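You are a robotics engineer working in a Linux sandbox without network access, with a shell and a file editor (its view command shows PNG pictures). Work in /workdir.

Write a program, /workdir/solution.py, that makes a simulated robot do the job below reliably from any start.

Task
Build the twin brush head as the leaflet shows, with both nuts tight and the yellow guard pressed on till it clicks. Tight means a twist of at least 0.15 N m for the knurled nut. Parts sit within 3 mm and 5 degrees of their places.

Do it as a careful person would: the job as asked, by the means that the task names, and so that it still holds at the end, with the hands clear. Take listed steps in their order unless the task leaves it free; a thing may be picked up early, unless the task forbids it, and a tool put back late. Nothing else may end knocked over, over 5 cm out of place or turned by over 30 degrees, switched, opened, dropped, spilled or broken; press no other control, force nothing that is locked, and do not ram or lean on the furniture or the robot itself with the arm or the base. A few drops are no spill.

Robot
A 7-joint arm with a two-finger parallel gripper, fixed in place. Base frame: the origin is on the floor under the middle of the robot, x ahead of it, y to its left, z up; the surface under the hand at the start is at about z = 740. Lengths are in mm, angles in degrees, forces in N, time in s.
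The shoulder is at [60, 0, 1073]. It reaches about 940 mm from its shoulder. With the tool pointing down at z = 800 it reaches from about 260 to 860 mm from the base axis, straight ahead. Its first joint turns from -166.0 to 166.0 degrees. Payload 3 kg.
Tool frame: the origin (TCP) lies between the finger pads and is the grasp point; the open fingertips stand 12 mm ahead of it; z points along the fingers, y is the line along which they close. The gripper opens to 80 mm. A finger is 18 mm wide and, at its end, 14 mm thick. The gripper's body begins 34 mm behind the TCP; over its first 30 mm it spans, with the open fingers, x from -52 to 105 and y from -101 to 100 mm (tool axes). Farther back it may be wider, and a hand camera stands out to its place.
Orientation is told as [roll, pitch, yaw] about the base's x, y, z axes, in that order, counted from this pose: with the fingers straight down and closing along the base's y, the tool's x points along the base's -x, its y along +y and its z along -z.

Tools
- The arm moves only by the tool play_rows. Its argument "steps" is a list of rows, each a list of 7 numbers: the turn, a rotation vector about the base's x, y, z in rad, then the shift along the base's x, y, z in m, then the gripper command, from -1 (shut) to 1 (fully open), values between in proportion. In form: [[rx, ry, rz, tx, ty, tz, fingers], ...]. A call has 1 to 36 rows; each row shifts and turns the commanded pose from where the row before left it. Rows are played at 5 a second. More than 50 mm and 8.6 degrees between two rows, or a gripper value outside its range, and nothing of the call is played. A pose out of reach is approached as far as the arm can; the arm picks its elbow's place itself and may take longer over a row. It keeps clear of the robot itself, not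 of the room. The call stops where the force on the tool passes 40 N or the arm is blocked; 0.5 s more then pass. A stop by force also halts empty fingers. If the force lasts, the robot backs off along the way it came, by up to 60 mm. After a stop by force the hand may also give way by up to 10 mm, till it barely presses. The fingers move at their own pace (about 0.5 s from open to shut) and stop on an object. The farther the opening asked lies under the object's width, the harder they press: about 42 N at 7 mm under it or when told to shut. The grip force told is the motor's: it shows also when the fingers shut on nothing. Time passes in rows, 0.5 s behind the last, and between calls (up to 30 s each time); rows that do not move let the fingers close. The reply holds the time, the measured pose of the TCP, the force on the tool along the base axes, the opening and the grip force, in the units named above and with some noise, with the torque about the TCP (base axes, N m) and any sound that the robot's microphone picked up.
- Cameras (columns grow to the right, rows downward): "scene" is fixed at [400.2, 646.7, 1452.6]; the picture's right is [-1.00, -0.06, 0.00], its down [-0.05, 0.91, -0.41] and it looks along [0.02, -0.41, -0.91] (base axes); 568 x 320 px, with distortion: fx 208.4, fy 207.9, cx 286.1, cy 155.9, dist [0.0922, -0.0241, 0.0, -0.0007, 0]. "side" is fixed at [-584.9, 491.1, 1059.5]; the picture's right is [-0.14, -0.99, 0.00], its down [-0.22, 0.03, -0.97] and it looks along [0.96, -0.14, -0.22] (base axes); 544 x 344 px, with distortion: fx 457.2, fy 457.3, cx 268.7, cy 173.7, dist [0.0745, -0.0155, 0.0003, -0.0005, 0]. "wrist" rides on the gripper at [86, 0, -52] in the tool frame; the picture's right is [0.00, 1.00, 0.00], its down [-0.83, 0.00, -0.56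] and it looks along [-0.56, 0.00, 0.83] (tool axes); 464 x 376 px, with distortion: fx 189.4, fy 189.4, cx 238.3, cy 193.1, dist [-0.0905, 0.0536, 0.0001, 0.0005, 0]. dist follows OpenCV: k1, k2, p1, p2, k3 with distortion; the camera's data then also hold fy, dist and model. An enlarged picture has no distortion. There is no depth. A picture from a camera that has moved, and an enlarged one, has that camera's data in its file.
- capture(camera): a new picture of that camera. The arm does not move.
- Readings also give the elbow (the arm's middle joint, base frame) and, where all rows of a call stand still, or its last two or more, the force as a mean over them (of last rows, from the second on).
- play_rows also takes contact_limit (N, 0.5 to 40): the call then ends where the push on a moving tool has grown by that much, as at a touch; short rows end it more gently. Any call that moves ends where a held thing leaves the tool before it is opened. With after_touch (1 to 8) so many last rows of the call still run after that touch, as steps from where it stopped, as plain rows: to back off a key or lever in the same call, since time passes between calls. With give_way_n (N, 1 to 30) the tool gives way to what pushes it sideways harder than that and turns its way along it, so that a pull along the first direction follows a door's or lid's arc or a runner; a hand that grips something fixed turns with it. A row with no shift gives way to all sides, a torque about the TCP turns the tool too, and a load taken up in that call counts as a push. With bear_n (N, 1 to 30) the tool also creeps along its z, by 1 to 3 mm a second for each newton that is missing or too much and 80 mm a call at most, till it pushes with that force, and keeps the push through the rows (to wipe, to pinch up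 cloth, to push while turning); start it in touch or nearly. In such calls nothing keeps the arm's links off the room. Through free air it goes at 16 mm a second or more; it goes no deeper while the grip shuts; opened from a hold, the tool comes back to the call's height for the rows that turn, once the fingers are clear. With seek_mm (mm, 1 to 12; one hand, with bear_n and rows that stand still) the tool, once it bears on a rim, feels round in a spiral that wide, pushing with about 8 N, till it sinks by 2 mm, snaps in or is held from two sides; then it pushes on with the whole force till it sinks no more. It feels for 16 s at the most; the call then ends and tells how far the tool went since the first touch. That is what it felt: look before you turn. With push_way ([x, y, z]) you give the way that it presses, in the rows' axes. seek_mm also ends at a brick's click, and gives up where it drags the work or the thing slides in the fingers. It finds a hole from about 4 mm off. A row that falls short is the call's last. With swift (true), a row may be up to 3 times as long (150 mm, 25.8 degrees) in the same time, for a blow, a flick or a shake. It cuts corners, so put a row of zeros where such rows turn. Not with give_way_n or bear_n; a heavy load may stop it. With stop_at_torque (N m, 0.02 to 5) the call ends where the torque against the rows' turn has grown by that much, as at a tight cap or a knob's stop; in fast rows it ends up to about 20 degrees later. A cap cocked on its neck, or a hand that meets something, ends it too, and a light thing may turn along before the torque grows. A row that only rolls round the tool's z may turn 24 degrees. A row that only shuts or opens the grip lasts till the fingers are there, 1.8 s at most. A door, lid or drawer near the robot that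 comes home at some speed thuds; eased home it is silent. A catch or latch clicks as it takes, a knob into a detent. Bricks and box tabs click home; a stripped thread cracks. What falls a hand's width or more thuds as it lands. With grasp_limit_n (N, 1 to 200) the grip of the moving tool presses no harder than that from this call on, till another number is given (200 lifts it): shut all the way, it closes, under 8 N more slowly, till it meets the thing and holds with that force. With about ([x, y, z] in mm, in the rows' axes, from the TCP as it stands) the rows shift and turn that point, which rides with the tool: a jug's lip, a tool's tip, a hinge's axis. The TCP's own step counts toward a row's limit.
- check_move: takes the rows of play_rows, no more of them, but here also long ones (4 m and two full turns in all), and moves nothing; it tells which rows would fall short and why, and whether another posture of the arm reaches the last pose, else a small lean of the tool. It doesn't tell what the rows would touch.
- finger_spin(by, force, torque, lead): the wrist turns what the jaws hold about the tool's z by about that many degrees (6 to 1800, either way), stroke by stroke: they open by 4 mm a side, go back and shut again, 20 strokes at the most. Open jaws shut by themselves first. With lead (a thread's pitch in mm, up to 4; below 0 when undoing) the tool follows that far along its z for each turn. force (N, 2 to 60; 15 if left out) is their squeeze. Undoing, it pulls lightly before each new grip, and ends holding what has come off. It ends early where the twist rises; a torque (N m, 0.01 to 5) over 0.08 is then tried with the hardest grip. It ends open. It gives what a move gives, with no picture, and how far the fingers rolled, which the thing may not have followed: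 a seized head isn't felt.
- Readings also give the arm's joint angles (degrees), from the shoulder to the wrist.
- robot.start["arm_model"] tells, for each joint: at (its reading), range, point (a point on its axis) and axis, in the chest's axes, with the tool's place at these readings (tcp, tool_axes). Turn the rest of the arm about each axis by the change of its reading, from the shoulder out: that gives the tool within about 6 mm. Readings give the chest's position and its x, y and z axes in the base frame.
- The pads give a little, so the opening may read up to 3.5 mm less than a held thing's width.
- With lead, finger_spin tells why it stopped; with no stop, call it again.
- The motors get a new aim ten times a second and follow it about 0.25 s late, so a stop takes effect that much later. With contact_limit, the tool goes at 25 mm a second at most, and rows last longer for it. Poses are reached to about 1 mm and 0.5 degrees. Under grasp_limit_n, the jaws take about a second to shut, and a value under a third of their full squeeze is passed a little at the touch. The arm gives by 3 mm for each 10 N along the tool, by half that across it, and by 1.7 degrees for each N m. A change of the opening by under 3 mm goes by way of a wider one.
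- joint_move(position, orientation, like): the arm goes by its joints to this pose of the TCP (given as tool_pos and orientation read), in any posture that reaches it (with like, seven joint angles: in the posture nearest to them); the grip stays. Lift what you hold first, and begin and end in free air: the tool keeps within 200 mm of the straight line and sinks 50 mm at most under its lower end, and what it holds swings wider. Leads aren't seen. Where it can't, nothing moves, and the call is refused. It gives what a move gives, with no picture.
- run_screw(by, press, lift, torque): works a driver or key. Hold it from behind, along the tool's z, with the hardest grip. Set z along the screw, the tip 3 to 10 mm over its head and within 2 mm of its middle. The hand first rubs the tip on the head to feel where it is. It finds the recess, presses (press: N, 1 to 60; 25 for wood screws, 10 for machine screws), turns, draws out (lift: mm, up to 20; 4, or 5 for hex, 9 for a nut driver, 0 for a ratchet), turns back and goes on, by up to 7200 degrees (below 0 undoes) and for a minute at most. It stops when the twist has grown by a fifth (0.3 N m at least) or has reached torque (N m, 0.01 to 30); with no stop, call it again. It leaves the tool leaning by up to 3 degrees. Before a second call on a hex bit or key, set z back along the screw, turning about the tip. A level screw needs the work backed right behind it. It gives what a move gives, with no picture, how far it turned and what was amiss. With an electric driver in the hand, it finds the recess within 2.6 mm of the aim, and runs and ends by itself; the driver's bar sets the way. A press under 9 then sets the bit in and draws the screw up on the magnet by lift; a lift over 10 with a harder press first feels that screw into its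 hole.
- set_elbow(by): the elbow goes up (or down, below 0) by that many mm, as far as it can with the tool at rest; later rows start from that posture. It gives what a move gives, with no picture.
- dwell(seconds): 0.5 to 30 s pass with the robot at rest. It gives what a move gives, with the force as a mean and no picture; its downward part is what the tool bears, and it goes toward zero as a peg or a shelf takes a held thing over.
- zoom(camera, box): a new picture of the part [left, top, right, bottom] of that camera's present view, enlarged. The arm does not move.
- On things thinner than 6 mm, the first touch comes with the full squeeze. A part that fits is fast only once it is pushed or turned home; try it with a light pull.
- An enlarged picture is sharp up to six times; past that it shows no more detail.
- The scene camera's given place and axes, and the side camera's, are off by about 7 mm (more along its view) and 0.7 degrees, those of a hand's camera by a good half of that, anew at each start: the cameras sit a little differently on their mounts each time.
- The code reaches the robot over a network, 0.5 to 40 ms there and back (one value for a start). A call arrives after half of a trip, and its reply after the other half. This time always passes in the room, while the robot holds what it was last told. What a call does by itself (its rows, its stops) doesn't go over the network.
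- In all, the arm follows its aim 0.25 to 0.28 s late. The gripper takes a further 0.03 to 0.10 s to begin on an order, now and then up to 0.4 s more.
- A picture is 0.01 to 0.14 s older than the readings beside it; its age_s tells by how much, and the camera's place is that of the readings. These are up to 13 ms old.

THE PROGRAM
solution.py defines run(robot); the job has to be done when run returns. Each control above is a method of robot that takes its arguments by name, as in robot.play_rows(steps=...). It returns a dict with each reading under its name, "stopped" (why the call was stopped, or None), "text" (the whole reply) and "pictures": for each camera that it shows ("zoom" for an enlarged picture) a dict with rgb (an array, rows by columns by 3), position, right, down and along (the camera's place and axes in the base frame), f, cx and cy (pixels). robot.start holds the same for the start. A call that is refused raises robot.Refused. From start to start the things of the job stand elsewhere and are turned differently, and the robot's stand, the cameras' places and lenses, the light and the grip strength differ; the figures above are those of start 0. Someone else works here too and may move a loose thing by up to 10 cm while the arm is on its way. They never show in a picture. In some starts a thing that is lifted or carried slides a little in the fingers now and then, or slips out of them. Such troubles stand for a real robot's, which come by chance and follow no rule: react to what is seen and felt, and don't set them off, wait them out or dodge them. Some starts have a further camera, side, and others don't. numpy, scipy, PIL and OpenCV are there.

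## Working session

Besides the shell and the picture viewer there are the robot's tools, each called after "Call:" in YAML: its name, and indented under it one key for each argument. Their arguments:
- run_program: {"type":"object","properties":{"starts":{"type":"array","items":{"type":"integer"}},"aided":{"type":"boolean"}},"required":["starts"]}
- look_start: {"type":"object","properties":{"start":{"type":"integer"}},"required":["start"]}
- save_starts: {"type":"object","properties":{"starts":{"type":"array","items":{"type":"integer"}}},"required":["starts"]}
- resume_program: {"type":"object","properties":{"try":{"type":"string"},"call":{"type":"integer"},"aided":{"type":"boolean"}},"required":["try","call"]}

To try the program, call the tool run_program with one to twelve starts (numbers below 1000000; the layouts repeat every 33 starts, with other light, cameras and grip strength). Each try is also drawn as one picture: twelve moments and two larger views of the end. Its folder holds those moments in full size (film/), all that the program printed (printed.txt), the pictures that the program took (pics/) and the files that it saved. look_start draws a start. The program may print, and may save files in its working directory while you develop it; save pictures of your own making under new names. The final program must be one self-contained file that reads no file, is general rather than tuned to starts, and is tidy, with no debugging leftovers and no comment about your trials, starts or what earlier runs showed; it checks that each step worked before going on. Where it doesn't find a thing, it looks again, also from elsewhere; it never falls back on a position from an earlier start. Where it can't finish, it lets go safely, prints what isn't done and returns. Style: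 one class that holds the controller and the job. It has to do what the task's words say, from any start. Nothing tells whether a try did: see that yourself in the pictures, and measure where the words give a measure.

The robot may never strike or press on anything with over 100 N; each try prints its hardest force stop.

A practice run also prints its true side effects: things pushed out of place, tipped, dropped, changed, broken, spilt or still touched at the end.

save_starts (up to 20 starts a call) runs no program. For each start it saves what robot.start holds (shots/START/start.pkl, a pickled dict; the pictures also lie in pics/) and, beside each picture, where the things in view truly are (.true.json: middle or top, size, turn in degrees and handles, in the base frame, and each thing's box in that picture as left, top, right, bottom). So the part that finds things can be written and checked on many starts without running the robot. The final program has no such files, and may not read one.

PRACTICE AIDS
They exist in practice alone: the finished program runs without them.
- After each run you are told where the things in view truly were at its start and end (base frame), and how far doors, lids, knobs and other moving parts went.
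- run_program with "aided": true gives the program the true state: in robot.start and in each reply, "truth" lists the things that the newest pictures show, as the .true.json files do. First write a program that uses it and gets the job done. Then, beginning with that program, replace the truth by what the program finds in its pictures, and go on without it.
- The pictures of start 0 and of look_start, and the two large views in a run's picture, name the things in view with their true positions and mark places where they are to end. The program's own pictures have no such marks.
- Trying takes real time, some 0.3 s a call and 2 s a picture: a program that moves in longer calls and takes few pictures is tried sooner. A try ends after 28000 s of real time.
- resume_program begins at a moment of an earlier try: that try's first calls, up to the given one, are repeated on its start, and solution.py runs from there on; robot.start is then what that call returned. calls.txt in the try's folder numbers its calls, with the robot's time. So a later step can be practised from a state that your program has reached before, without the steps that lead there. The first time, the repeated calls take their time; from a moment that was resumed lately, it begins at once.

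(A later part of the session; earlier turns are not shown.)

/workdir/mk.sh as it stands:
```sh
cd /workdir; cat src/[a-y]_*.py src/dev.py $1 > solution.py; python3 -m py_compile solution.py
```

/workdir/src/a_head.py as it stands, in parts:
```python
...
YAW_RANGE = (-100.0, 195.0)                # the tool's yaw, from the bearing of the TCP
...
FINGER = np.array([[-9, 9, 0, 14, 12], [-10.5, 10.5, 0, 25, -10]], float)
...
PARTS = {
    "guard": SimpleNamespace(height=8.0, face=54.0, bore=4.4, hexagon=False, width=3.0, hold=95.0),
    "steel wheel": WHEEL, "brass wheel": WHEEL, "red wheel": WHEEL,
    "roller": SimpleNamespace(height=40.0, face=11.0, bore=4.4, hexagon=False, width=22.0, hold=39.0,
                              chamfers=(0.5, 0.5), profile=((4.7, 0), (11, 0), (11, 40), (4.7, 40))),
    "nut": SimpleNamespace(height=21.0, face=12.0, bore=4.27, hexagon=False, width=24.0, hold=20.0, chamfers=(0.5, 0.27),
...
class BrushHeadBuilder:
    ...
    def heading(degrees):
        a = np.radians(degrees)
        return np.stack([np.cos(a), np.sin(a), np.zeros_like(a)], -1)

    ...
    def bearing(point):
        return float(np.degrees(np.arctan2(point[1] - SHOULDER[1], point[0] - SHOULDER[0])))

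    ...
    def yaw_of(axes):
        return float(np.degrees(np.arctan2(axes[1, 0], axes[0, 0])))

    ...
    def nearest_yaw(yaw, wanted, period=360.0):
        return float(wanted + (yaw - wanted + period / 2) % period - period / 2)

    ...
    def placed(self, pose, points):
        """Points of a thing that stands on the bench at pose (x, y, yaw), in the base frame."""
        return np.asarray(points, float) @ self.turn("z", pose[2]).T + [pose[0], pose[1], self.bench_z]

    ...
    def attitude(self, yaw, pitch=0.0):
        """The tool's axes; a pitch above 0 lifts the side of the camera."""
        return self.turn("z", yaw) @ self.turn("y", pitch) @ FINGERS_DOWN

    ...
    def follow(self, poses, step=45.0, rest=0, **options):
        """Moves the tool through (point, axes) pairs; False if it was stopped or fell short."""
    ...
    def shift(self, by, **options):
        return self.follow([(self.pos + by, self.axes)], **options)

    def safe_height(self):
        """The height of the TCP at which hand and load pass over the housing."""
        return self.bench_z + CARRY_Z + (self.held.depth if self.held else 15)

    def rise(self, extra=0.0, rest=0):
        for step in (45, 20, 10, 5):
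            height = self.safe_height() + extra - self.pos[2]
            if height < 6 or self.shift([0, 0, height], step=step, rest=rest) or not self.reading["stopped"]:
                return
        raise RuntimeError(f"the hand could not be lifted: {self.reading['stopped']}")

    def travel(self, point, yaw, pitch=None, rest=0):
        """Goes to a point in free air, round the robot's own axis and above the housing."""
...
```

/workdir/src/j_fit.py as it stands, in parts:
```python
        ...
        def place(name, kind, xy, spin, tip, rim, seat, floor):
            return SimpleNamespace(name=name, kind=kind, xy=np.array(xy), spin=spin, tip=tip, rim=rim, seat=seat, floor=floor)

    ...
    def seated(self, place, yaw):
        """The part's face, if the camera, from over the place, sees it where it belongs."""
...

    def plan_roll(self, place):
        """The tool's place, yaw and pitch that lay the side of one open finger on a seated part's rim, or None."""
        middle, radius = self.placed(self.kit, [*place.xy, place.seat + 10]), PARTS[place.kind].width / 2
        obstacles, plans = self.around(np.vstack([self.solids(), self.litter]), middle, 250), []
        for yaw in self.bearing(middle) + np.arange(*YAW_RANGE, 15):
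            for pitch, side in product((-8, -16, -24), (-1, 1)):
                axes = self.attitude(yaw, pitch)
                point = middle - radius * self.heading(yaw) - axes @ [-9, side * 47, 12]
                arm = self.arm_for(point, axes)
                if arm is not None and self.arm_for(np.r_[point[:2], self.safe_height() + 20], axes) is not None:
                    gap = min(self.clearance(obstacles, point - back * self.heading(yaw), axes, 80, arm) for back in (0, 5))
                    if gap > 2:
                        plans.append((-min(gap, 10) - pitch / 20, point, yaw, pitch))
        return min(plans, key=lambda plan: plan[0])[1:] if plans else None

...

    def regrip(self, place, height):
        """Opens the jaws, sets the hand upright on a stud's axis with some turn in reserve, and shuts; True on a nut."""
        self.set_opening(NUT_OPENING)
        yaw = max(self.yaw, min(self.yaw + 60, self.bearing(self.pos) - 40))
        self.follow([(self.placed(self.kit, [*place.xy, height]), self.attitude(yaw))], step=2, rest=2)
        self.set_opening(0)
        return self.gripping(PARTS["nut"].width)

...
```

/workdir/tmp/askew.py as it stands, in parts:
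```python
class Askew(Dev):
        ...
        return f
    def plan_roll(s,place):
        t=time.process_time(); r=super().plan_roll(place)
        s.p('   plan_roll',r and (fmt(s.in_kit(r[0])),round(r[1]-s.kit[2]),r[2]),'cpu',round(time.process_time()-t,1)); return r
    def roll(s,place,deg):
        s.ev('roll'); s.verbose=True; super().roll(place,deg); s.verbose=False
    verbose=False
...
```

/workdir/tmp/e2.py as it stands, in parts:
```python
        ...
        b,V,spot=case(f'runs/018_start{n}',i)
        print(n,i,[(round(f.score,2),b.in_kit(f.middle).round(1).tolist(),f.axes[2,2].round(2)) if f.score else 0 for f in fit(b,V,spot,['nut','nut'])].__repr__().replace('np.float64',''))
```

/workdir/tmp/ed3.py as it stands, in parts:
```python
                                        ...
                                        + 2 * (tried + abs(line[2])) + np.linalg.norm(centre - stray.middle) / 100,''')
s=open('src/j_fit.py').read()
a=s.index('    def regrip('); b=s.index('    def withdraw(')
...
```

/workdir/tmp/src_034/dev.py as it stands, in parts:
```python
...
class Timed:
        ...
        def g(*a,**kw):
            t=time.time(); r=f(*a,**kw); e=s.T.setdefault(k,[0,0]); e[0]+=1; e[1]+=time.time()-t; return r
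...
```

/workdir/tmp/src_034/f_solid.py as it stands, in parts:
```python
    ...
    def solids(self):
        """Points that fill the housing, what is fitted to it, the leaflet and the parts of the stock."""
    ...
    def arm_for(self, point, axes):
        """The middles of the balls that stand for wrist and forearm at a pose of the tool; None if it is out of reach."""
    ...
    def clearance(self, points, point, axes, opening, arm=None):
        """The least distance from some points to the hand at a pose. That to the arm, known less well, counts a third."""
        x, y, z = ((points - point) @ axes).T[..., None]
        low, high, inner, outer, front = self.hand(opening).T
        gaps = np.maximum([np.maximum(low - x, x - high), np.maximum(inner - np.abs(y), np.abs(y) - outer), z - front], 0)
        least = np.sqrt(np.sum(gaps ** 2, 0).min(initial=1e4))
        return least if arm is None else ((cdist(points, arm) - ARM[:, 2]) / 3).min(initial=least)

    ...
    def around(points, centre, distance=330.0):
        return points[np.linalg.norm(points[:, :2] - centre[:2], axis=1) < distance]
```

```bash
cd /workdir && grep -h "TW\|plan_roll\|pins" runs/036_start9/dev.txt runs/036_start3/dev.txt | sed 's/np.float64//g; s/ cpu.*//; s/  */ /g' | uniq | cut -c1-90; sed -n '/== the brass wheel of layer 3/,/== the collar of layer 3/p' runs/036_start3/dev.txt | grep "step\|stop" | head -14 | cut -c1-150
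```

```text
 TW steel wheel 0 true -4.0 meas (-4.8, (0.42)) yaw -186
 TW steel wheel 0 true -4.0 meas (-4.7, (0.44)) yaw -186
 TW steel wheel 0 true -4.0 meas (-4.2, (0.58)) yaw -126
 plan_roll ('[-66.7, 45.5, 61.8]', -96, -16)
 TW steel wheel 0 true -3.0 meas (-2.5, (0.5)) yaw -186
 TW collar 1 true -0.0 meas (0.9, (0.58)) yaw -185
 TW collar 1 true -0.0 meas (0.4, (0.62)) yaw -185
 TW collar 2 true 2.0 meas (2.1, (0.48)) yaw -201
 TW collar 2 true 2.0 meas (2.8, (0.54)) yaw -201
 TW steel wheel 3 true -6.0 meas (-6.0, (0.56)) yaw -187
 plan_roll ('[-7.6, -53.1, 75.8]', -252, -16)
 TW steel wheel 3 true -4.0 meas (-3.4, (0.54)) yaw -127
 plan_roll ('[-7.6, -53.1, 75.8]', -252, -16)
 TW steel wheel 3 true -1.0 meas (-0.5, (0.48)) yaw -187
 TW brass wheel 4 true -5.0 meas (-4.8, (0.54)) yaw -170
 TW brass wheel 4 true -5.0 meas (-4.7, (0.54)) yaw -170
 plan_roll ('[-70.2, 40.6, 91.3]', -351, -8)
 TW brass wheel 4 true -0.0 meas (0.2, (0.5)) yaw -109
 TW collar 5 true -1.0 meas (-23.4, (0.29)) yaw -185
 TW collar 5 true -1.0 meas (-22.2, (0.25)) yaw -185
 TW collar 5 true -1.0 meas (-1.3, (0.48)) yaw -125
 TW collar 6 true 5.0 meas (4.8, (0.62)) yaw -156
 TW collar 6 true 5.0 meas (4.7, (0.62)) yaw -156
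 plan_roll ('[-65.3, 33.5, 103.8]', -336, -16)
 TW collar 6 true 3.0 meas (1.5, (0.6)) yaw -96
 TW brass wheel 7 true -6.0 meas (-5.8, (0.58)) yaw -158
 TW brass wheel 7 true -6.0 meas (-5.7, (0.6)) yaw -158
 plan_roll ('[-20.3, -41.6, 105.3]', -267, -8)
 TW brass wheel 7 true -6.0 meas (-5.7, (0.6)) yaw -98
 plan_roll ('[-20.3, -41.6, 105.3]', -267, -8)
 TW brass wheel 7 true -6.0 meas (-6.4, (0.62)) yaw -158
 plan_roll ('[-20.3, -41.6, 105.3]', -267, -8)
 TW brass wheel 7 true -6.0 meas (-5.6, (0.6)) yaw -98
 plan_roll ('[-20.3, -41.6, 105.3]', -267, -8)
 TW brass wheel 7 true -6.0 meas (-6.0, (0.62)) yaw -158
 plan_roll ('[-20.3, -41.6, 105.3]', -267, -8)
 TW brass wheel 7 true -6.0 meas (-6.5, (0.6)) yaw -98
 plan_roll ('[-20.3, -41.6, 105.3]', -267, -8)
 TW red wheel 8 true -6.0 meas (-5.8, (0.62)) yaw -166
 TW red wheel 8 true -6.0 meas (-5.8, (0.67)) yaw -166
 plan_roll ('[-70.2, 40.6, 119.3]', -351, -8)
 TW red wheel 8 true -0.0 meas (-0.5, (0.6)) yaw -106
 TW collar 9 true 6.0 meas (7.0, (0.6)) yaw -197
 TW collar 9 true 6.0 meas (6.5, (0.69)) yaw -197
 plan_roll ('[75.1, 12.4, 119.3]', -102, -8)
 TW collar 9 true 3.0 meas (4.1, (0.58)) yaw -137
 plan_roll ('[75.1, 12.4, 119.3]', -102, -8)
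 TW collar 9 true -1.0 meas (-1.7, (0.71)) yaw -197
 TW collar 10 true 6.0 meas (5.7, (0.77)) yaw -190
 TW collar 10 true 6.0 meas (5.6, (0.75)) yaw -190
 plan_roll ('[-53.8, 43.1, 133.3]', -351, -8)
 TW collar 10 true -0.0 meas (-0.3, (0.73)) yaw -130
 TW red wheel 11 true -6.0 meas (-6.4, (0.88)) yaw -177
 TW red wheel 11 true -6.0 meas (-6.2, (0.85)) yaw -177
 plan_roll ('[-35.1, -13.6, 133.3]', -297, -8)
 TW red wheel 11 true -2.0 meas (-2.3, (0.88)) yaw -118
 pins [0.0, 1.0, -2.5] [-0.02 0.1 0.09] 1.0
 TW steel wheel 0 true -5.2 meas (-5.2, (0.54)) yaw 197
 plan_roll ('[-61.5, -49.7, 61.8]', 4, -16)
 TW steel wheel 0 true -2.2 meas (-1.8, (0.54)) yaw 257
 pins [-1.5, -0.5, 0.0] [-0.25 -0.24 -0.33] 1.0
 TW collar 1 true -0.2 meas (0.8, (0.48)) yaw 171
 TW collar 1 true -0.2 meas (0.9, (0.46)) yaw 171
 TW collar 2 true -6.2 meas (-6.3, (0.58)) yaw 214
 TW collar 2 true -6.2 meas (-6.4, (0.6)) yaw 214
 plan_roll ('[-19.0, -53.0, 74.0]', 34, -24)
 TW collar 2 true -0.2 meas (-1.4, (0.46)) yaw 274
 TW steel wheel 3 true 6.8 meas (6.7, (0.6)) yaw 205
 plan_roll ('[4.2, -58.6, 75.8]', 120, -16)
 TW steel wheel 3 true -0.2 meas (-0.2, (0.58)) yaw 265
 TW brass wheel 4 true -6.2 meas (-5.6, (0.56)) yaw 188
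 plan_roll ('[-39.1, 59.4, 91.3]', -26, -8)
 TW brass wheel 4 true -6.2 meas (-6.1, (0.52)) yaw 248
 plan_roll ('[-39.1, 59.4, 91.3]', -26, -8)
 TW brass wheel 4 true -6.2 meas (-6.3, (0.56)) yaw 188
 plan_roll ('[-39.1, 59.4, 91.3]', -26, -8)
 TW brass wheel 4 true -6.2 meas (-6.0, (0.54)) yaw 248
 plan_roll ('[-39.1, 59.4, 91.3]', -26, -8)
 TW brass wheel 4 true -6.2 meas (-6.1, (0.56)) yaw 188
 plan_roll ('[-39.1, 59.4, 91.3]', -26, -8)
 TW brass wheel 4 true -6.2 meas (-6.1, (0.56)) yaw 248
 plan_roll ('[-39.1, 59.4, 91.3]', -26, -8)
 TW collar 5 true 4.8 meas (5.4, (0.52)) yaw 204
 TW collar 5 true 4.8 meas (3.4, (0.52)) yaw 204
 plan_roll ('[77.8, -1.6, 88.0]', 240, -24)
 TW collar 5 true -0.2 meas (-0.8, (0.58)) yaw 264
 TW collar 6 true 0.8 meas (2.0, (0.54)) yaw 164
 TW collar 6 true 0.8 meas (2.3, (0.54)) yaw 164
 TW brass wheel 7 true -6.2 meas (-6.0, (0.56)) yaw 184
 plan_roll ('[-22.4, -39.2, 105.3]', 90, -8)
 TW brass wheel 7 true -6.2 meas (-6.1, (0.56)) yaw 244
 plan_roll ('[-22.4, -39.2, 105.3]', 90, -8)
 TW brass wheel 7 true -0.2 meas (0.1, (0.56)) yaw 184
 TW red wheel 8 true -6.2 meas (-5.7, (0.65)) yaw 164
 TW red wheel 8 true -6.2 meas (-5.5, (0.67)) yaw 164
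 plan_roll ('[-39.1, 59.4, 119.3]', -26, -8)
 TW red wheel 8 true -7.2 meas (-6.4, (0.6)) yaw 224
 plan_roll ('[-39.1, 59.4, 119.3]', -26, -8)
 TW red wheel 8 true -6.2 meas (-5.9, (0.62)) yaw 164
 plan_roll ('[-39.1, 59.4, 119.3]', -26, -8)
 TW red wheel 8 true -6.2 meas (-5.9, (0.6)) yaw 224
 plan_roll ('[-39.1, 59.4, 119.3]', -26, -8)
 TW red wheel 8 true -5.2 meas (-4.8, (0.73)) yaw 164
 plan_roll ('[-39.1, 59.4, 119.3]', -26, -8)
 TW red wheel 8 true 1.8 meas (2.2, (0.73)) yaw 224
 TW collar 9 true 3.8 meas (4.1, (0.75)) yaw 163
 TW collar 9 true 3.8 meas (4.6, (0.71)) yaw 163
 plan_roll ('[73.7, 17.4, 119.3]', 135, -8)
 TW collar 9 true 0.8 meas (2.5, (0.69)) yaw 223
 TW collar 10 true 5.8 meas (5.3, (0.83)) yaw 211
 TW collar 10 true 5.8 meas (5.0, (0.9)) yaw 211
 plan_roll ('[-11.2, -50.4, 133.3]', 169, -8)
 TW collar 10 true -0.2 meas (0.7, (0.69)) yaw 271
 TW red wheel 11 true -6.2 meas (-6.0, (0.81)) yaw 185
 plan_roll ('[-35.7, -10.5, 133.3]', 60, -8)
 TW red wheel 11 true -0.2 meas (-0.6, (0.81)) yaw 245
 pins [-0.5, -1.5, 0.0] [ 0.01 -0.06 -0.06] 1.0
   step t 496.4 kit [-44.2, 62.2, 194.9] o [-0.3, -8.0, -25.8] F [0.1, -0.3, 0.3] gap 79.7 0.1 
   step t 502.5 kit [-45.5, 61.9, 90.2] o [0.1, -8.0, -25.9] F [-0.5, 0.3, -0.1] gap 79.7 0.2 
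   stop t 508.5 kit [-38.1, 60.0, 90.4] o [0.1, -8.0, -25.9] F [-1.2, 0.0, -0.2] gap 79.7 0.0 STOP r 27: F changed by as much as was asked; t
   step t 510.6 kit [-39.3, 57.7, 90.2] o [0.1, -8.0, -25.9] F [-0.8, -0.2, 0.2] gap 79.7 0.0 
   step t 511.9 kit [-43.9, 60.5, 90.2] o [0.1, -8.0, -25.9] F [-0.2, -0.2, 1.1] gap 79.7 0.1 
   step t 513.0 kit [-43.7, 60.5, 193.6] o [0.1, -8.0, -25.8] F [-0.5, -0.7, 1.0] gap 79.7 0.1 
   step t 531.8 kit [-42.9, 62.5, 195.4] o [0.0, -8.1, -25.8] F [-0.7, -0.4, 0.3] gap 79.7 0.0 
   step t 538.1 kit [-42.5, 61.9, 89.5] o [0.0, -8.1, -25.8] F [0.0, -0.2, 0.2] gap 79.7 0.0 
   stop t 543.6 kit [-38.5, 59.7, 92.3] o [0.0, -8.1, -25.8] F [-0.8, 0.2, -0.1] gap 79.7 0.0 STOP r 25: F changed by as much as was asked; t
   step t 546.0 kit [-39.7, 57.3, 91.7] o [-0.1, -8.1, -26.0] F [-2.2, 0.5, 1.3] gap 79.7 0.0 
   step t 547.3 kit [-43.9, 59.6, 91.7] o [0.0, -8.1, -25.8] F [0.0, -0.1, 0.1] gap 79.7 0.0 
   step t 548.4 kit [-46.5, 60.0, 195.1] o [-0.1, -8.1, -25.8] F [0.2, 0.3, -0.2] gap 79.7 0.0 
   step t 562.7 kit [-44.1, 61.7, 195.5] o [-0.1, -7.9, -25.6] F [0.3, 0.0, 0.7] gap 79.7 0.1 
   step t 569.0 kit [-43.1, 61.4, 89.2] o [-0.1, -7.9, -25.6] F [-0.6, 0.0, -0.4] gap 79.7 0.1 
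```

```bash
cd /workdir && cat > tmp/ed2.py <<'E'
import sys,re; sys.path.insert(0,'tmp')
s=open('src/j_fit.py').read()
a=s.index('    def plan_roll'); b=s.index('    def regrip')
s=s[:a]+'''    def plan_roll(self, place, used):
        """The tool's place, yaw and pitch that lay the side of one open finger on a seated part's rim, or None."""
        middle, radius = self.placed(self.kit, [*place.xy, place.seat + 10]), PARTS[place.kind].width / 2
        obstacles, plans = self.around(np.vstack([self.solids(), self.litter]), middle, 250), []
        for yaw in self.bearing(middle) + np.arange(*YAW_RANGE, 15):
            for pitch, side in product((-8, -16, -24), (-1, 1)):
                axes = self.attitude(yaw, pitch)
                point = middle - radius * self.heading(yaw) - axes @ [-9, side * 47, 12]
                arm = self.arm_for(point, axes)
                if arm is not None and self.arm_for(np.r_[point[:2], self.safe_height() + 20], axes) is not None:
                    gap = min(self.clearance(obstacles, point - back * self.heading(yaw), axes, 80, arm) for back in (0, 5))
                    if gap > 2:
                        plans.append((4 * used.count(yaw) - min(gap, 10) - pitch / 20, point, yaw, pitch))
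        return min(plans, key=lambda plan: plan[0])[1:] if plans else None

    def roll(self, arc, point, yaw, pitch):
        """Strokes a seated part's rim along an arc, anticlockwise above 0, which turns it within the play of its bore."""
        inward, axes, self.grip = self.heading(yaw), self.attitude(yaw, pitch), 1.0
        self.travel([*(point - 5 * inward)[:2], self.safe_height() + 20], yaw, pitch, rest=2)
        if self.follow([(point - 5 * inward, axes)], step=4, rest=2, contact_limit=6):
            self.follow([(point + 4 * inward, axes)], step=0.3, contact_limit=2.5)
            self.follow([(self.pos, axes)] * 3 + [(self.pos + arc * self.heading(yaw - 90), axes)], step=0.5, rest=2,
                        bear_n=3, push_way=inward.tolist())
            self.shift(-5 * inward, step=2, rest=1)
        self.rise(20)

    def true_up(self, place):
        """Checks that the flats of a hex bore lie along those of its spindle, and turns the part if they do not."""
        yaw, used, twist = self.yaw, [], 0.0
        for look in range(6):
            face = self.seated(place, yaw + 60 * (look % 2))
            if not face or np.split(face.seen, 2)[1].mean() < 0.45:
                continue
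            twist = self.nearest_yaw(self.yaw_of(face.axes) - self.kit[2], 0, 60)
            if abs(twist) < 3:
                return
            plan = abs(twist) < 10 and len(used) < 4 and self.plan_roll(place, used)
            if plan:
                used.append(plan[1])
                self.roll(-np.radians(twist) * PARTS[place.kind].width / 2, *plan)
        if 5 < abs(twist) < 10:
            print(f"Not done: turning {place.name} square to its spindle.")

'''+s[b:]
open('src/j_fit.py','w').write(s)
s=open('tmp/askew.py').read()
s=s.replace('def plan_roll(s,place):','def plan_roll(s,place,used):').replace('super().plan_roll(place)','super().plan_roll(place,used)').replace('def roll(s,place,deg):','def roll(s,*a):').replace('super().roll(place,deg)','super().roll(*a)')
open('tmp/askew.py','w').write(s)
E
python3 tmp/ed2.py; bash mk.sh tmp/askew.py; awk 'length>126' src/[a-y]_*.py
cat > tmp/tw.py <<'E'
import sys,re,glob
for f in sorted(glob.glob(f'runs/{sys.argv[1]}_start*/dev.txt')):
    out=[]
    for bl in open(f).read().split('== ')[1:]:
        seq=[]
        for l in bl.split('\n'):
            m=re.search(r'TW .* true (\S+) meas',l)
            if m and (not seq or seq[-1]!=m[1]): seq.append(m[1])
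            m=re.search(r'plan_roll .*\', (-?\d+), (-\d+)\)',l)
            if m: seq.append(f'[{int(m[1])%360}/{m[2][1:]}]')
            if 'plan_roll None' in l: seq.append('NOPLAN')
        out.append(bl[4]+':'+''.join(seq))
    print(f.split('/')[1],' '.join(out),re.findall(r'pins .*',open(f).read())[-1:])
E
```

```text
(no output)
```

Call:
run_program:
  starts: [9,3,6]
  aided: true

```text
start 9: the program ran to its end; ended at 815 s after 496 calls; force stops 0; side effects: none; picture: runs/037_start9/film.png
truly, at the start (base frame, mm): steel wire wheel middle [211.0, 409.0, 747.0], turned -145.0 degrees; spacer collar middle [323.0, 447.0, 747.0], turned -13.0 degrees; steel wire wheel middle [68.0, 439.0, 747.0], turned 115.0 degrees; spacer collar middle [365.0, 137.0, 747.0], turned -147.0 degrees; brass wire wheel middle [143.0, 548.0, 747.0], turned 39.0 degrees; spacer collar middle [609.0, 313.0, 747.0], turned 31.0 degrees; brass wire wheel middle [354.0, 633.0, 747.0], turned 33.0 degrees; spacer collar middle [637.0, 69.0, 747.0], turned -106.0 degrees; red nylon wheel middle [259.0, 589.0, 747.0], turned 48.0 degrees; spacer collar middle [351.0, 279.0, 747.0], turned 95.0 degrees; red nylon wheel middle [255.0, 300.0, 747.0], turned 56.0 degrees; spacer collar middle [506.0, 222.0, 747.0], turned 1.0 degrees; guide roller middle [789.0, 280.0, 760.0], turned 35.0 degrees; guide roller middle [492.0, 47.0, 760.0], turned -158.0 degrees; knurled nut middle [766.0, 230.0, 750.0], turned 151.0 degrees; knurled nut middle [370.0, 200.0, 750.0], turned 136.0 degrees
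truly, at the end (base frame, mm): steel wire wheel middle [400.0, 385.0, 790.0], turned -106.0 degrees; spacer collar middle [400.0, 385.0, 804.0], turned 138.0 degrees; steel wire wheel middle [435.0, 350.0, 804.0], turned 137.0 degrees; spacer collar middle [434.0, 351.0, 846.0], turned -104.0 degrees; brass wire wheel middle [435.0, 351.0, 832.0], turned 74.0 degrees; spacer collar middle [400.0, 385.0, 832.0], turned -105.0 degrees; brass wire wheel middle [400.0, 385.0, 818.0], turned 75.0 degrees; spacer collar middle [400.0, 385.0, 860.0], turned -105.0 degrees; red nylon wheel middle [435.0, 351.0, 860.0], turned 75.0 degrees; spacer collar middle [435.0, 350.0, 790.0], turned 136.0 degrees; red nylon wheel middle [400.0, 385.0, 846.0], turned 135.0 degrees; spacer collar middle [435.0, 350.0, 818.0], turned 137.0 degrees; guide roller middle [789.0, 280.0, 760.0], turned 35.0 degrees; guide roller middle [492.0, 47.0, 760.0], turned -158.0 degrees; knurled nut middle [766.0, 230.0, 750.0], turned 151.0 degrees; knurled nut middle [370.0, 200.0, 750.0], turned 136.0 degrees
done 12 real 1015 nograsp:ste@99 survey@136 ex:ste@165 roll@216 roll@359 roll@514 roll@539 roll@592 roll@653 roll@717 roll@770

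start 3: the program ran to its end; ended at 830 s after 486 calls; force stops 0; side effects: none; picture: runs/037_start3/film.png
truly, at the start (base frame, mm): steel wire wheel middle [179.0, 551.0, 747.0], turned 159.0 degrees; spacer collar middle [363.0, 283.0, 747.0], turned -7.0 degrees; steel wire wheel middle [73.0, 477.0, 747.0], turned 102.0 degrees; spacer collar middle [317.0, 318.0, 747.0], turned 132.0 degrees; brass wire wheel middle [212.0, 404.0, 747.0], turned 125.0 degrees; spacer collar middle [744.0, 432.0, 747.0], turned 140.0 degrees; brass wire wheel middle [86.0, 631.0, 747.0], turned -58.0 degrees; spacer collar middle [373.0, 331.0, 747.0], turned 57.0 degrees; red nylon wheel middle [99.0, 349.0, 747.0], turned -118.0 degrees; spacer collar middle [424.0, 309.0, 747.0], turned 116.0 degrees; red nylon wheel middle [341.0, 658.0, 747.0], turned -163.0 degrees; spacer collar middle [478.0, 623.0, 747.0], turned -125.0 degrees; guide roller middle [427.0, 599.0, 760.0], turned -119.0 degrees; guide roller middle [553.0, 599.0, 760.0], turned 71.0 degrees; knurled nut middle [633.0, 658.0, 750.0], turned 168.0 degrees; knurled nut middle [438.0, 359.0, 750.0], turned -44.0 degrees
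truly, at the end (base frame, mm): steel wire wheel middle [361.0, 505.0, 790.0], turned -118.0 degrees; spacer collar middle [361.0, 505.0, 860.0], turned 60.0 degrees; steel wire wheel middle [409.0, 505.0, 804.0], turned 180.0 degrees; spacer collar middle [410.0, 505.0, 818.0], turned -121.0 degrees; brass wire wheel middle [361.0, 505.0, 818.0], turned 177.0 degrees; spacer collar middle [409.0, 505.0, 846.0], turned -120.0 degrees; brass wire wheel middle [410.0, 505.0, 832.0], turned 0.0 degrees; spacer collar middle [361.0, 505.0, 804.0], turned 120.0 degrees; red nylon wheel middle [410.0, 505.0, 860.0], turned -60.0 degrees; spacer collar middle [361.0, 505.0, 832.0], turned -120.0 degrees; red nylon wheel middle [361.0, 505.0, 846.0], turned -60.0 degrees; spacer collar middle [409.0, 505.0, 790.0], turned -180.0 degrees; guide roller middle [427.0, 599.0, 760.0], turned -119.0 degrees; guide roller middle [553.0, 599.0, 760.0], turned 71.0 degrees; knurled nut middle [633.0, 658.0, 750.0], turned 168.0 degrees; knurled nut middle [438.0, 359.0, 750.0], turned -44.0 degrees
done 12 real 990 rescue:col@68 setdown:col@102 ex:col@134 roll@165 roll@252 roll@335 roll@459 roll@521 roll@577 roll@609 roll@672 slid:col@720 roll@729 roll@784

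start 6: the program ran to its end; ended at 1085 s after 612 calls; force stops 0; side effects: none; picture: runs/037_start6/film.png
truly, at the start (base frame, mm): steel wire wheel middle [370.0, -171.0, 747.0], turned -45.0 degrees; spacer collar middle [460.0, -497.0, 747.0], turned -92.0 degrees; steel wire wheel middle [772.0, -234.0, 747.0], turned -53.0 degrees; spacer collar middle [341.0, -551.0, 747.0], turned 125.0 degrees; brass wire wheel middle [596.0, -239.0, 747.0], turned -52.0 degrees; spacer collar middle [206.0, -286.0, 747.0], turned -171.0 degrees; brass wire wheel middle [487.0, -23.0, 747.0], turned -121.0 degrees; spacer collar middle [168.0, -449.0, 747.0], turned -157.0 degrees; red nylon wheel middle [664.0, -130.0, 747.0], turned -31.0 degrees; spacer collar middle [524.0, -396.0, 747.0], turned 44.0 degrees; red nylon wheel middle [297.0, -400.0, 747.0], turned -80.0 degrees; spacer collar middle [117.0, -484.0, 747.0], turned -178.0 degrees; guide roller middle [251.0, -494.0, 760.0], turned -24.0 degrees; guide roller middle [218.0, -521.0, 760.0], turned 130.0 degrees; knurled nut middle [322.0, -296.0, 750.0], turned 125.0 degrees; knurled nut middle [217.0, -349.0, 750.0], turned 52.0 degrees
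truly, at the end (base frame, mm): steel wire wheel middle [456.0, -329.0, 790.0], turned -16.0 degrees; spacer collar middle [456.0, -329.0, 804.0], turned -134.0 degrees; steel wire wheel middle [421.0, -364.0, 804.0], turned -15.0 degrees; spacer collar middle [421.0, -364.0, 818.0], turned 168.0 degrees; brass wire wheel middle [456.0, -330.0, 818.0], turned -14.0 degrees; spacer collar middle [456.0, -330.0, 832.0], turned -135.0 degrees; brass wire wheel middle [421.0, -364.0, 832.0], turned -135.0 degrees; spacer collar middle [421.0, -363.0, 846.0], turned -75.0 degrees; red nylon wheel middle [421.0, -364.0, 860.0], turned -15.0 degrees; spacer collar middle [421.0, -364.0, 790.0], turned -74.0 degrees; red nylon wheel middle [456.0, -330.0, 846.0], turned -15.0 degrees; spacer collar middle [456.0, -329.0, 860.0], turned -78.0 degrees; guide roller middle [251.0, -494.0, 760.0], turned -24.0 degrees; guide roller middle [218.0, -521.0, 760.0], turned 130.0 degrees; knurled nut middle [322.0, -296.0, 750.0], turned 125.0 degrees; knurled nut middle [217.0, -349.0, 750.0], turned 52.0 degrees
done 12 real 1256 roll@113 roll@175 roll@229 roll@292 roll@347 roll@432 STOP: the held thing left the tool;@482 heard:thud@482 unseated@485 unseated@504 unseated@507 survey@548 ex:-@579 ex:-@602 ex:-@622 ex:-@642 ex:bra@660 roll@712 roll@736 roll@784 roll@818 roll@880 roll@901 roll@921 roll@941 roll@993 roll@1042
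```

```bash
cd /workdir; python3 tmp/tw.py 037; grep -h -A2 "F changed" runs/037_start9/dev.txt | grep "step\|stop" | head -18 | cut -c1-110
```

```text
037_start3 s:-4.1[4/16]1.9 c:4.9[225/24]-0.1 c:-0.1 s:-5.1[120/16]-0.1 b:-3.1 c:-1.1 c:4.9[19/16]-0.1 b:-5.1[90/8]-0.1 r:-5.1[334/8]-5.1[349/8]-0.1 c:1.9[195/8]-0.1 c:5.9[19/8]-0.1 r:-6.1[60/8]-0.1 ['pins [-1.0, -1.0, -0.5] [-0.3  -0.09  0.02] 1.0']
037_start6 s:-5.2[265/16]-1.2 c:-5.2[230/24]-0.2 c:4.8[85/24]0.8 s:-5.2[110/16]-0.2 b:-5.2[10/8]0.8 c:2.8 c:4.8[70/16]-0.2 b:None-4.2[95/8]-5.2[110/8]-0.2 r:-6.2[10/8]-5.2[25/8]-0.2 c:4.8[260/8]3.8[230/8]4.8[200/8]1.8[170/8]-0.2 c:5.8[130/8]-3.2 r:-6.2[65/8]-0.2 ['pins [1.0, 1.5, 0.0] [0.31 0.02 0.3 ] 1.0']
037_start9 s:-4.0[264/16]-1.0 c:2.0 c:3.0 s:2.0 b:-6.0[9/8]-0.0 c:2.0 c:-0.0 b:-6.0[93/8]-6.0[108/8]-1.0 r:-6.0[9/8]-0.0 c:6.0[138/8]1.0 c:6.0[219/8]-0.0 r:-6.0[63/8]-0.0 ['pins [-0.5, -1.5, 0.5] [ 0.05 -0.05  0.05] 1.0']
   stop t 233.1 kit [-64.8, 45.3, 61.3] o [0.3, -15.6, -141.4] F [0.5, 0.2, -0.1] gap 79.7 0.0 STOP r 22: F ch
   step t 235.6 kit [-67.5, 44.8, 61.4] o [0.0, -16.2, -141.2] F [0.9, 2.1, 2.3] gap 79.6 0.0 
   step t 237.0 kit [-67.1, 49.4, 61.0] o [0.0, -16.3, -141.5] F [-0.6, 0.2, -0.2] gap 79.7 0.1 
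   stop t 378.7 kit [-69.4, 39.3, 92.4] o [-0.1, -7.8, -36.5] F [-0.5, 0.4, 0.1] gap 79.8 0.1 STOP r 28: F cha
   step t 381.4 kit [-68.3, 36.1, 92.3] o [-0.1, -7.8, -36.6] F [-2.3, 1.7, 0.5] gap 79.8 0.1 
   step t 382.8 kit [-72.6, 35.1, 91.8] o [0.0, -8.3, -36.3] F [0.8, 0.5, 0.8] gap 79.8 0.1 
   stop t 528.2 kit [-20.1, -41.8, 105.2] o [0.1, -7.9, 48.2] F [-0.7, -0.3, 0.2] gap 79.5 0.1 STOP r 16: F ch
   step t 531.0 kit [-17.8, -41.2, 104.6] o [-0.2, -8.0, 47.8] F [-1.9, -2.5, 0.1] gap 79.5 0.0 
   step t 532.3 kit [-17.0, -44.3, 105.9] o [-0.2, -8.0, 47.8] F [0.3, 0.2, 0.8] gap 79.5 0.1 
   stop t 555.6 kit [-9.9, -52.6, 104.8] o [0.2, -7.9, 62.8] F [-1.0, -0.4, 0.2] gap 79.5 0.0 STOP r 21: F cha
   step t 558.4 kit [-7.0, -51.3, 104.4] o [-0.4, -8.2, 63.1] F [-1.1, -3.0, -0.1] gap 79.6 0.1 
   step t 559.7 kit [-6.3, -55.0, 105.0] o [-0.4, -8.2, 63.5] F [0.8, 0.0, -0.2] gap 79.5 0.1 
   stop t 609.8 kit [-69.9, 42.3, 118.6] o [0.0, -8.1, -36.4] F [-1.2, 1.2, -0.1] gap 79.6 0.1 STOP r 26: F ch
   step t 612.6 kit [-68.9, 39.0, 119.8] o [0.1, -8.0, -36.5] F [-2.2, 1.4, -0.6] gap 79.6 0.5 
   step t 613.9 kit [-73.1, 38.1, 119.9] o [0.1, -8.0, -36.5] F [0.3, -0.6, -0.1] gap 79.6 0.1 
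   stop t 666.0 kit [72.3, 19.8, 119.4] o [-0.1, -8.3, 93.2] F [0.4, -0.3, 0.0] gap 79.5 0.0 STOP r 23: F chan
   step t 668.1 kit [70.8, 18.9, 119.5] o [-0.2, -7.5, 93.4] F [0.2, -1.6, -0.5] gap 79.9 0.1 
   step t 669.5 kit [74.5, 16.1, 119.6] o [-0.2, -7.6, 93.2] F [-0.4, -0.4, 0.6] gap 79.4 0.0 
```

```bash
cd /workdir && cat > tmp/ed3.py <<'E'
s=open('src/j_fit.py').read()
a=s.index('    def plan_roll'); b=s.index('    def regrip')
s=s[:a]+'''    def plan_roll(self, place, used):
        """The tool's place, yaw and pitch that lay the side of one open finger on a seated part's rim, or None.

        A push toward a flat is best, since one toward a corner wedges the bore on the spindle.
        """
        middle, radius = self.placed(self.kit, [*place.xy, place.seat + 10]), PARTS[place.kind].width / 2
        obstacles, plans = self.around(np.vstack([self.solids(), self.litter]), middle, 250), []
        for turn, pitch, side in product(range(0, 360, 15), (-8, -16, -24), (-1, 1)):
            yaw = self.nearest_yaw(self.kit[2] + turn, self.bearing(middle) + 50)
            axes = self.attitude(yaw, pitch)
            point = middle - radius * self.heading(yaw) - axes @ [FINGER[0, 0], side * 47, FINGER[0, 4]]
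            arm = self.arm_for(point, axes)
            if arm is not None and self.arm_for(np.r_[point[:2], self.safe_height() + 20], axes) is not None:
                gap = min(self.clearance(obstacles, point - back * self.heading(yaw), axes, 80, arm) for back in (0, 5))
                if gap > 2:
                    cost = abs(self.nearest_yaw(turn, 0, 60)) / 6 + 4 * used.count(yaw) - min(gap, 10) - pitch / 20
                    plans.append((cost, point, yaw, pitch))
        return min(plans, key=lambda plan: plan[0])[1:] if plans else None

    def roll(self, arc, point, yaw, pitch):
        """Strokes a seated part's rim along an arc, anticlockwise above 0, which turns it within the play of its bore."""
        inward, axes, self.grip = self.heading(yaw), self.attitude(yaw, pitch), 1.0
        beside, stroke = point - 5 * inward, arc * self.heading(yaw - 90)
        self.travel([*beside[:2], self.safe_height() + 20], yaw, pitch, rest=2)
        if self.follow([(beside, axes)], step=4, rest=2, contact_limit=6):
            if not self.follow([(point + 4 * inward, axes)], step=0.3, contact_limit=2.5):
                self.follow([(self.pos, axes)] * 3 + [(self.pos + stroke, axes)], step=0.5, rest=2,
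                            bear_n=3, push_way=inward.tolist())
            self.shift((beside - self.pos) @ inward * inward, step=2, rest=1)
        self.rise(20)

    def true_up(self, place):
        """Checks that the flats of a hex bore lie along those of its spindle, and turns the part if they do not."""
        used, twist = [], 0.0
        for yaw in [self.yaw] + [self.kit[2] + 120, self.kit[2] + 90] * 3:
            face = self.seated(place, yaw)
            if not face or np.split(face.seen, 2)[1].mean() < 0.45:
                continue
            twist = self.nearest_yaw(self.yaw_of(face.axes) - self.kit[2], 0, 60)
            if abs(twist) < 3:
                return
            plan = abs(twist) < 10 and len(used) < 4 and self.plan_roll(place, used)
            if plan:
                used.append(plan[1])
                self.roll(-np.radians(twist) * PARTS[place.kind].width / 2, *plan)
        if 5 < abs(twist) < 10:
            print(f"Not done: turning {place.name} square to its spindle.")

'''+s[b:]
open('src/j_fit.py','w').write(s)
E
python3 tmp/ed3.py; bash mk.sh tmp/askew.py; awk 'length>126' src/[a-y]_*.py
```

```text
(no output)
```

Call:
run_program:
  starts: [11,8,28,26]
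  aided: true

```text
start 11: the program ran to its end; ended at 874 s after 542 calls; force stops 0; side effects: none; picture: runs/038_start11/film.png
truly, at the start (base frame, mm): steel wire wheel middle [766.0, 404.0, 747.0], turned -20.0 degrees; spacer collar middle [664.0, 340.0, 747.0], turned -108.0 degrees; steel wire wheel middle [509.0, 296.0, 747.0], turned -105.0 degrees; spacer collar middle [443.0, -170.0, 747.0], turned 12.0 degrees; brass wire wheel middle [615.0, 423.0, 747.0], turned -164.0 degrees; spacer collar middle [616.0, -129.0, 747.0], turned -156.0 degrees; brass wire wheel middle [787.0, 253.0, 747.0], turned 58.0 degrees; spacer collar middle [634.0, -187.0, 747.0], turned -65.0 degrees; red nylon wheel middle [616.0, 506.0, 747.0], turned -96.0 degrees; spacer collar middle [609.0, 283.0, 747.0], turned -29.0 degrees; red nylon wheel middle [488.0, 398.0, 747.0], turned -138.0 degrees; spacer collar middle [657.0, 29.0, 747.0], turned 116.0 degrees; guide roller middle [819.0, 125.0, 760.0], turned -5.0 degrees; guide roller middle [459.0, -58.0, 760.0], turned 37.0 degrees; knurled nut middle [553.0, -127.0, 750.0], turned -11.0 degrees; knurled nut middle [538.0, 65.0, 750.0], turned 156.0 degrees
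truly, at the end (base frame, mm): steel wire wheel middle [655.0, 141.0, 804.0], turned 30.0 degrees; spacer collar middle [655.0, 141.0, 818.0], turned -150.0 degrees; steel wire wheel middle [655.0, 189.0, 790.0], turned -90.0 degrees; spacer collar middle [655.0, 189.0, 860.0], turned 90.0 degrees; brass wire wheel middle [655.0, 141.0, 832.0], turned 88.0 degrees; spacer collar middle [655.0, 189.0, 832.0], turned -150.0 degrees; brass wire wheel middle [656.0, 189.0, 818.0], turned -30.0 degrees; spacer collar middle [655.0, 141.0, 846.0], turned -30.0 degrees; red nylon wheel middle [655.0, 140.0, 860.0], turned -92.0 degrees; spacer collar middle [655.0, 140.0, 790.0], turned 150.0 degrees; red nylon wheel middle [655.0, 189.0, 846.0], turned -151.0 degrees; spacer collar middle [655.0, 189.0, 804.0], turned 152.0 degrees; guide roller middle [819.0, 125.0, 760.0], turned -5.0 degrees; guide roller middle [459.0, -58.0, 760.0], turned 37.0 degrees; knurled nut middle [553.0, -127.0, 750.0], turned -11.0 degrees; knurled nut middle [538.0, 65.0, 750.0], turned 156.0 degrees
done 12 real 1242 rescue:ste@66 setdown:ste@102 ex:ste@141 roll@184 roll@242 slid:ste@343 roll@360 roll@414 roll@515 roll@580 roll@628 roll@682 roll@708 roll@729 roll@785 roll@835

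start 8: the program ran to its end; ended at 771 s after 473 calls; force stops 0; side effects: none; picture: runs/038_start8/film.png
truly, at the start (base frame, mm): steel wire wheel middle [272.0, 821.0, 747.0], turned 91.0 degrees; spacer collar middle [184.0, 498.0, 747.0], turned 89.0 degrees; steel wire wheel middle [350.0, 346.0, 747.0], turned -61.0 degrees; spacer collar middle [588.0, 347.0, 747.0], turned 14.0 degrees; brass wire wheel middle [94.0, 700.0, 747.0], turned -138.0 degrees; spacer collar middle [626.0, 453.0, 747.0], turned -81.0 degrees; brass wire wheel middle [180.0, 621.0, 747.0], turned -132.0 degrees; spacer collar middle [538.0, 206.0, 747.0], turned -124.0 degrees; red nylon wheel middle [129.0, 814.0, 747.0], turned 136.0 degrees; spacer collar middle [500.0, 453.0, 747.0], turned -141.0 degrees; red nylon wheel middle [378.0, 716.0, 747.0], turned -100.0 degrees; spacer collar middle [318.0, 441.0, 747.0], turned 40.0 degrees; guide roller middle [467.0, 390.0, 760.0], turned 141.0 degrees; guide roller middle [551.0, 441.0, 760.0], turned -92.0 degrees; knurled nut middle [412.0, 214.0, 750.0], turned 39.0 degrees; knurled nut middle [507.0, 308.0, 750.0], turned -154.0 degrees
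truly, at the end (base frame, mm): steel wire wheel middle [364.0, 563.0, 804.0], turned 135.0 degrees; spacer collar middle [330.0, 597.0, 804.0], turned 135.0 degrees; steel wire wheel middle [330.0, 597.0, 790.0], turned -47.0 degrees; spacer collar middle [364.0, 563.0, 846.0], turned 75.0 degrees; brass wire wheel middle [364.0, 563.0, 832.0], turned -105.0 degrees; spacer collar middle [329.0, 597.0, 832.0], turned -101.0 degrees; brass wire wheel middle [330.0, 597.0, 818.0], turned -105.0 degrees; spacer collar middle [330.0, 597.0, 860.0], turned -45.0 degrees; red nylon wheel middle [364.0, 563.0, 860.0], turned -165.0 degrees; spacer collar middle [364.0, 563.0, 818.0], turned -105.0 degrees; red nylon wheel middle [330.0, 597.0, 846.0], turned -165.0 degrees; spacer collar middle [364.0, 563.0, 790.0], turned 75.0 degrees; guide roller middle [467.0, 390.0, 760.0], turned 141.0 degrees; guide roller middle [556.0, 441.0, 760.0], turned -92.0 degrees; knurled nut middle [412.0, 214.0, 750.0], turned 39.0 degrees; knurled nut middle [507.0, 308.0, 750.0], turned -154.0 degrees
done 12 real 1013 rescue:ste@63 setdown:ste@98 ex:ste@131 rescue:red@131 setdown:red@157 ex:red@188 roll@245 roll@268 roll@318 roll@375 roll@423 roll@538 roll@587 roll@637 roll@686 roll@733

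start 28: the program ran to its end; ended at 696 s after 451 calls; force stops 0; side effects: none; picture: runs/038_start28/film.png
truly, at the start (base frame, mm): steel wire wheel middle [767.0, -240.0, 747.0], turned 83.0 degrees; spacer collar middle [624.0, -463.0, 747.0], turned -104.0 degrees; steel wire wheel middle [411.0, -281.0, 747.0], turned -94.0 degrees; spacer collar middle [355.0, -394.0, 747.0], turned -49.0 degrees; brass wire wheel middle [584.0, -156.0, 747.0], turned -119.0 degrees; spacer collar middle [350.0, -541.0, 747.0], turned 58.0 degrees; brass wire wheel middle [504.0, -210.0, 747.0], turned 16.0 degrees; spacer collar middle [390.0, -616.0, 747.0], turned 72.0 degrees; red nylon wheel middle [619.0, -51.0, 747.0], turned 6.0 degrees; spacer collar middle [252.0, -704.0, 747.0], turned -109.0 degrees; red nylon wheel middle [597.0, -262.0, 747.0], turned 52.0 degrees; spacer collar middle [438.0, -591.0, 747.0], turned -171.0 degrees; guide roller middle [249.0, -496.0, 760.0], turned -113.0 degrees; guide roller middle [98.0, -547.0, 760.0], turned -98.0 degrees; knurled nut middle [429.0, -509.0, 750.0], turned 157.0 degrees; knurled nut middle [329.0, -490.0, 750.0], turned 162.0 degrees
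truly, at the end (base frame, mm): steel wire wheel middle [492.0, -435.0, 804.0], turned 104.0 degrees; spacer collar middle [492.0, -434.0, 790.0], turned 165.0 degrees; steel wire wheel middle [527.0, -400.0, 790.0], turned -14.0 degrees; spacer collar middle [526.0, -400.0, 804.0], turned -16.0 degrees; brass wire wheel middle [492.0, -435.0, 832.0], turned -75.0 degrees; spacer collar middle [526.0, -400.0, 832.0], turned -75.0 degrees; brass wire wheel middle [527.0, -400.0, 818.0], turned 45.0 degrees; spacer collar middle [492.0, -435.0, 846.0], turned 163.0 degrees; red nylon wheel middle [492.0, -435.0, 860.0], turned -15.0 degrees; spacer collar middle [526.0, -400.0, 860.0], turned -135.0 degrees; red nylon wheel middle [526.0, -400.0, 846.0], turned 105.0 degrees; spacer collar middle [492.0, -435.0, 818.0], turned -134.0 degrees; guide roller middle [249.0, -496.0, 760.0], turned -113.0 degrees; guide roller middle [98.0, -547.0, 760.0], turned -98.0 degrees; knurled nut middle [429.0, -509.0, 750.0], turned 157.0 degrees; knurled nut middle [329.0, -490.0, 750.0], turned 162.0 degrees
done 12 real 968 roll@116 roll@233 roll@283 roll@379 roll@436 roll@504 roll@553 roll@604 roll@659

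start 26: the program ran to its end; ended at 856 s after 518 calls; force stops 0; side effects: none; picture: runs/038_start26/film.png
truly, at the start (base frame, mm): steel wire wheel middle [634.0, 492.0, 747.0], turned 65.0 degrees; spacer collar middle [433.0, 256.0, 747.0], turned 32.0 degrees; steel wire wheel middle [385.0, 548.0, 747.0], turned 172.0 degrees; spacer collar middle [717.0, 429.0, 747.0], turned 153.0 degrees; brass wire wheel middle [190.0, 527.0, 747.0], turned 2.0 degrees; spacer collar middle [849.0, 334.0, 747.0], turned -18.0 degrees; brass wire wheel middle [462.0, 686.0, 747.0], turned -105.0 degrees; spacer collar middle [386.0, 424.0, 747.0], turned 141.0 degrees; red nylon wheel middle [330.0, 364.0, 747.0], turned 44.0 degrees; spacer collar middle [787.0, 79.0, 747.0], turned 127.0 degrees; red nylon wheel middle [527.0, 561.0, 747.0], turned 1.0 degrees; spacer collar middle [408.0, 318.0, 747.0], turned -174.0 degrees; guide roller middle [592.0, 47.0, 760.0], turned 65.0 degrees; guide roller middle [481.0, 286.0, 760.0], turned -67.0 degrees; knurled nut middle [662.0, 89.0, 750.0], turned 6.0 degrees; knurled nut middle [717.0, 120.0, 750.0], turned 178.0 degrees
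truly, at the end (base frame, mm): steel wire wheel middle [542.0, 385.0, 790.0], turned 15.0 degrees; spacer collar middle [541.0, 385.0, 804.0], turned 74.0 degrees; steel wire wheel middle [576.0, 351.0, 804.0], turned -165.0 degrees; spacer collar middle [576.0, 351.0, 818.0], turned -165.0 degrees; brass wire wheel middle [576.0, 351.0, 832.0], turned 15.0 degrees; spacer collar middle [576.0, 351.0, 846.0], turned -102.0 degrees; brass wire wheel middle [542.0, 385.0, 818.0], turned 135.0 degrees; spacer collar middle [542.0, 385.0, 832.0], turned -164.0 degrees; red nylon wheel middle [576.0, 351.0, 860.0], turned 75.0 degrees; spacer collar middle [541.0, 385.0, 860.0], turned -105.0 degrees; red nylon wheel middle [542.0, 385.0, 846.0], turned 75.0 degrees; spacer collar middle [576.0, 350.0, 790.0], turned -45.0 degrees; guide roller middle [592.0, 47.0, 760.0], turned 65.0 degrees; guide roller middle [481.0, 286.0, 760.0], turned -67.0 degrees; knurled nut middle [662.0, 89.0, 750.0], turned 6.0 degrees; knurled nut middle [717.0, 120.0, 750.0], turned 178.0 degrees
done 12 real 1205 rescue:col@62 setdown:col@101 ex:col@136 roll@170 roll@284 nograsp:bra@314 survey@347 ex:-@378 ex:bra@392 rescue:bra@392 setdown:bra@415 ex:bra@452 roll@506 roll@615 roll@660 roll@719 roll@773 roll@817
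```

```bash
cd /workdir; python3 tmp/tw.py 038; grep -h TW runs/038_start*/dev.txt | sed 's/np.float64//g' | python3 -c "
import sys,re,numpy as np,collections
D=collections.defaultdict(list)
for l in sys.stdin:
    m=re.search(r'TW (\w+).* true (\S+) meas \((\S+), \((\S+)\)\) yaw (\S+)',l)
    if not m: print(l.strip()); continue
    y=int(m[5])%360; k=(m[1]=='collar', y if y in(90,120) else 180)
    if m[2]!='None': D[k].append((float(m[3])-float(m[2]),float(m[4])))
for k,v in sorted(D.items()):
    v=np.array(v); g=v[:,1]>=.45; print(k,len(v),'good',g.sum(),'max err',np.abs(v[g,0]).max().round(1),'rms',v[g,0].std().round(2))
"
```

```text
038_start11 s:-3.9[60/16]0.1 c:4.1[240/24]0.1 c:2.1 s:-5.9[120/16]0.1 b:-4.9[60/8]0.1 c:0.1 c:4.1[60/16]0.1 b:-6.9[120/8]-1.9 r:-5.9[60/8]-0.9 c:6.1[240/8]0.1[60/8]3.1[180/8]0.1 c:5.1[240/8]0.1 r:-5.9[60/8]-1.9 ['pins [-0.5, 1.0, -1.0] [ 0.15 -0.1   0.17] 1.0']
038_start26 s:-4.1[60/16]-0.1 c:-0.1 c:-2.1 s:7.9[120/16]-0.1 b:-6.1[0/8]-0.1 c:-0.1 c:0.9 b:-6.1[120/8]-0.1 r:-6.1[0/8]-0.1 c:5.9[120/8]2.9 c:5.9[120/8]-0.1 r:-6.1[60/8]-0.1 ['pins [1.0, 1.5, -0.5] [0.01 0.26 0.  ] 1.0']
038_start28 s:-3.9[60/16]0.1 c:0.1 c:-0.9 s:-5.9[120/16]-0.9 b:-5.9[60/8]0.1 c:0.1 c:4.1[300/16]0.1 b:-5.9[120/8]0.1 r:-5.9[60/8]-0.9 c:6.1[120/8]-1.9 c:6.1[240/8]0.1 r:-5.9[60/8]0.1 ['pins [0.0, 2.0, 1.0] [-0.03  0.07  0.28] 1.0']
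038_start8 s:-2.1 c:3.9[120/24]4.9[180/24]-0.1 c:-7.1[60/24]-0.1 s:-6.1[120/16]-0.1 b:-6.1[60/8]-0.1 c:-0.1 c:3.9 b:-6.1[120/8]-0.1 r:-6.1[60/8]-0.1 c:5.9[60/8]-0.1 c:4.9[60/8]-0.1 r:-6.1[60/8]-0.1 ['pins [-1.0, -1.5, 0.5] [0.14 0.14 0.06] 1.0']
(False, 120) 23 good 23 max err 0.9 rms 0.39
(False, 180) 48 good 48 max err 0.9 rms 0.38
(True, 90) 10 good 6 max err 23.7 rms 8.71
(True, 120) 20 good 14 max err 2.0 rms 0.74
(True, 180) 48 good 40 max err 9.7 rms 1.67
```

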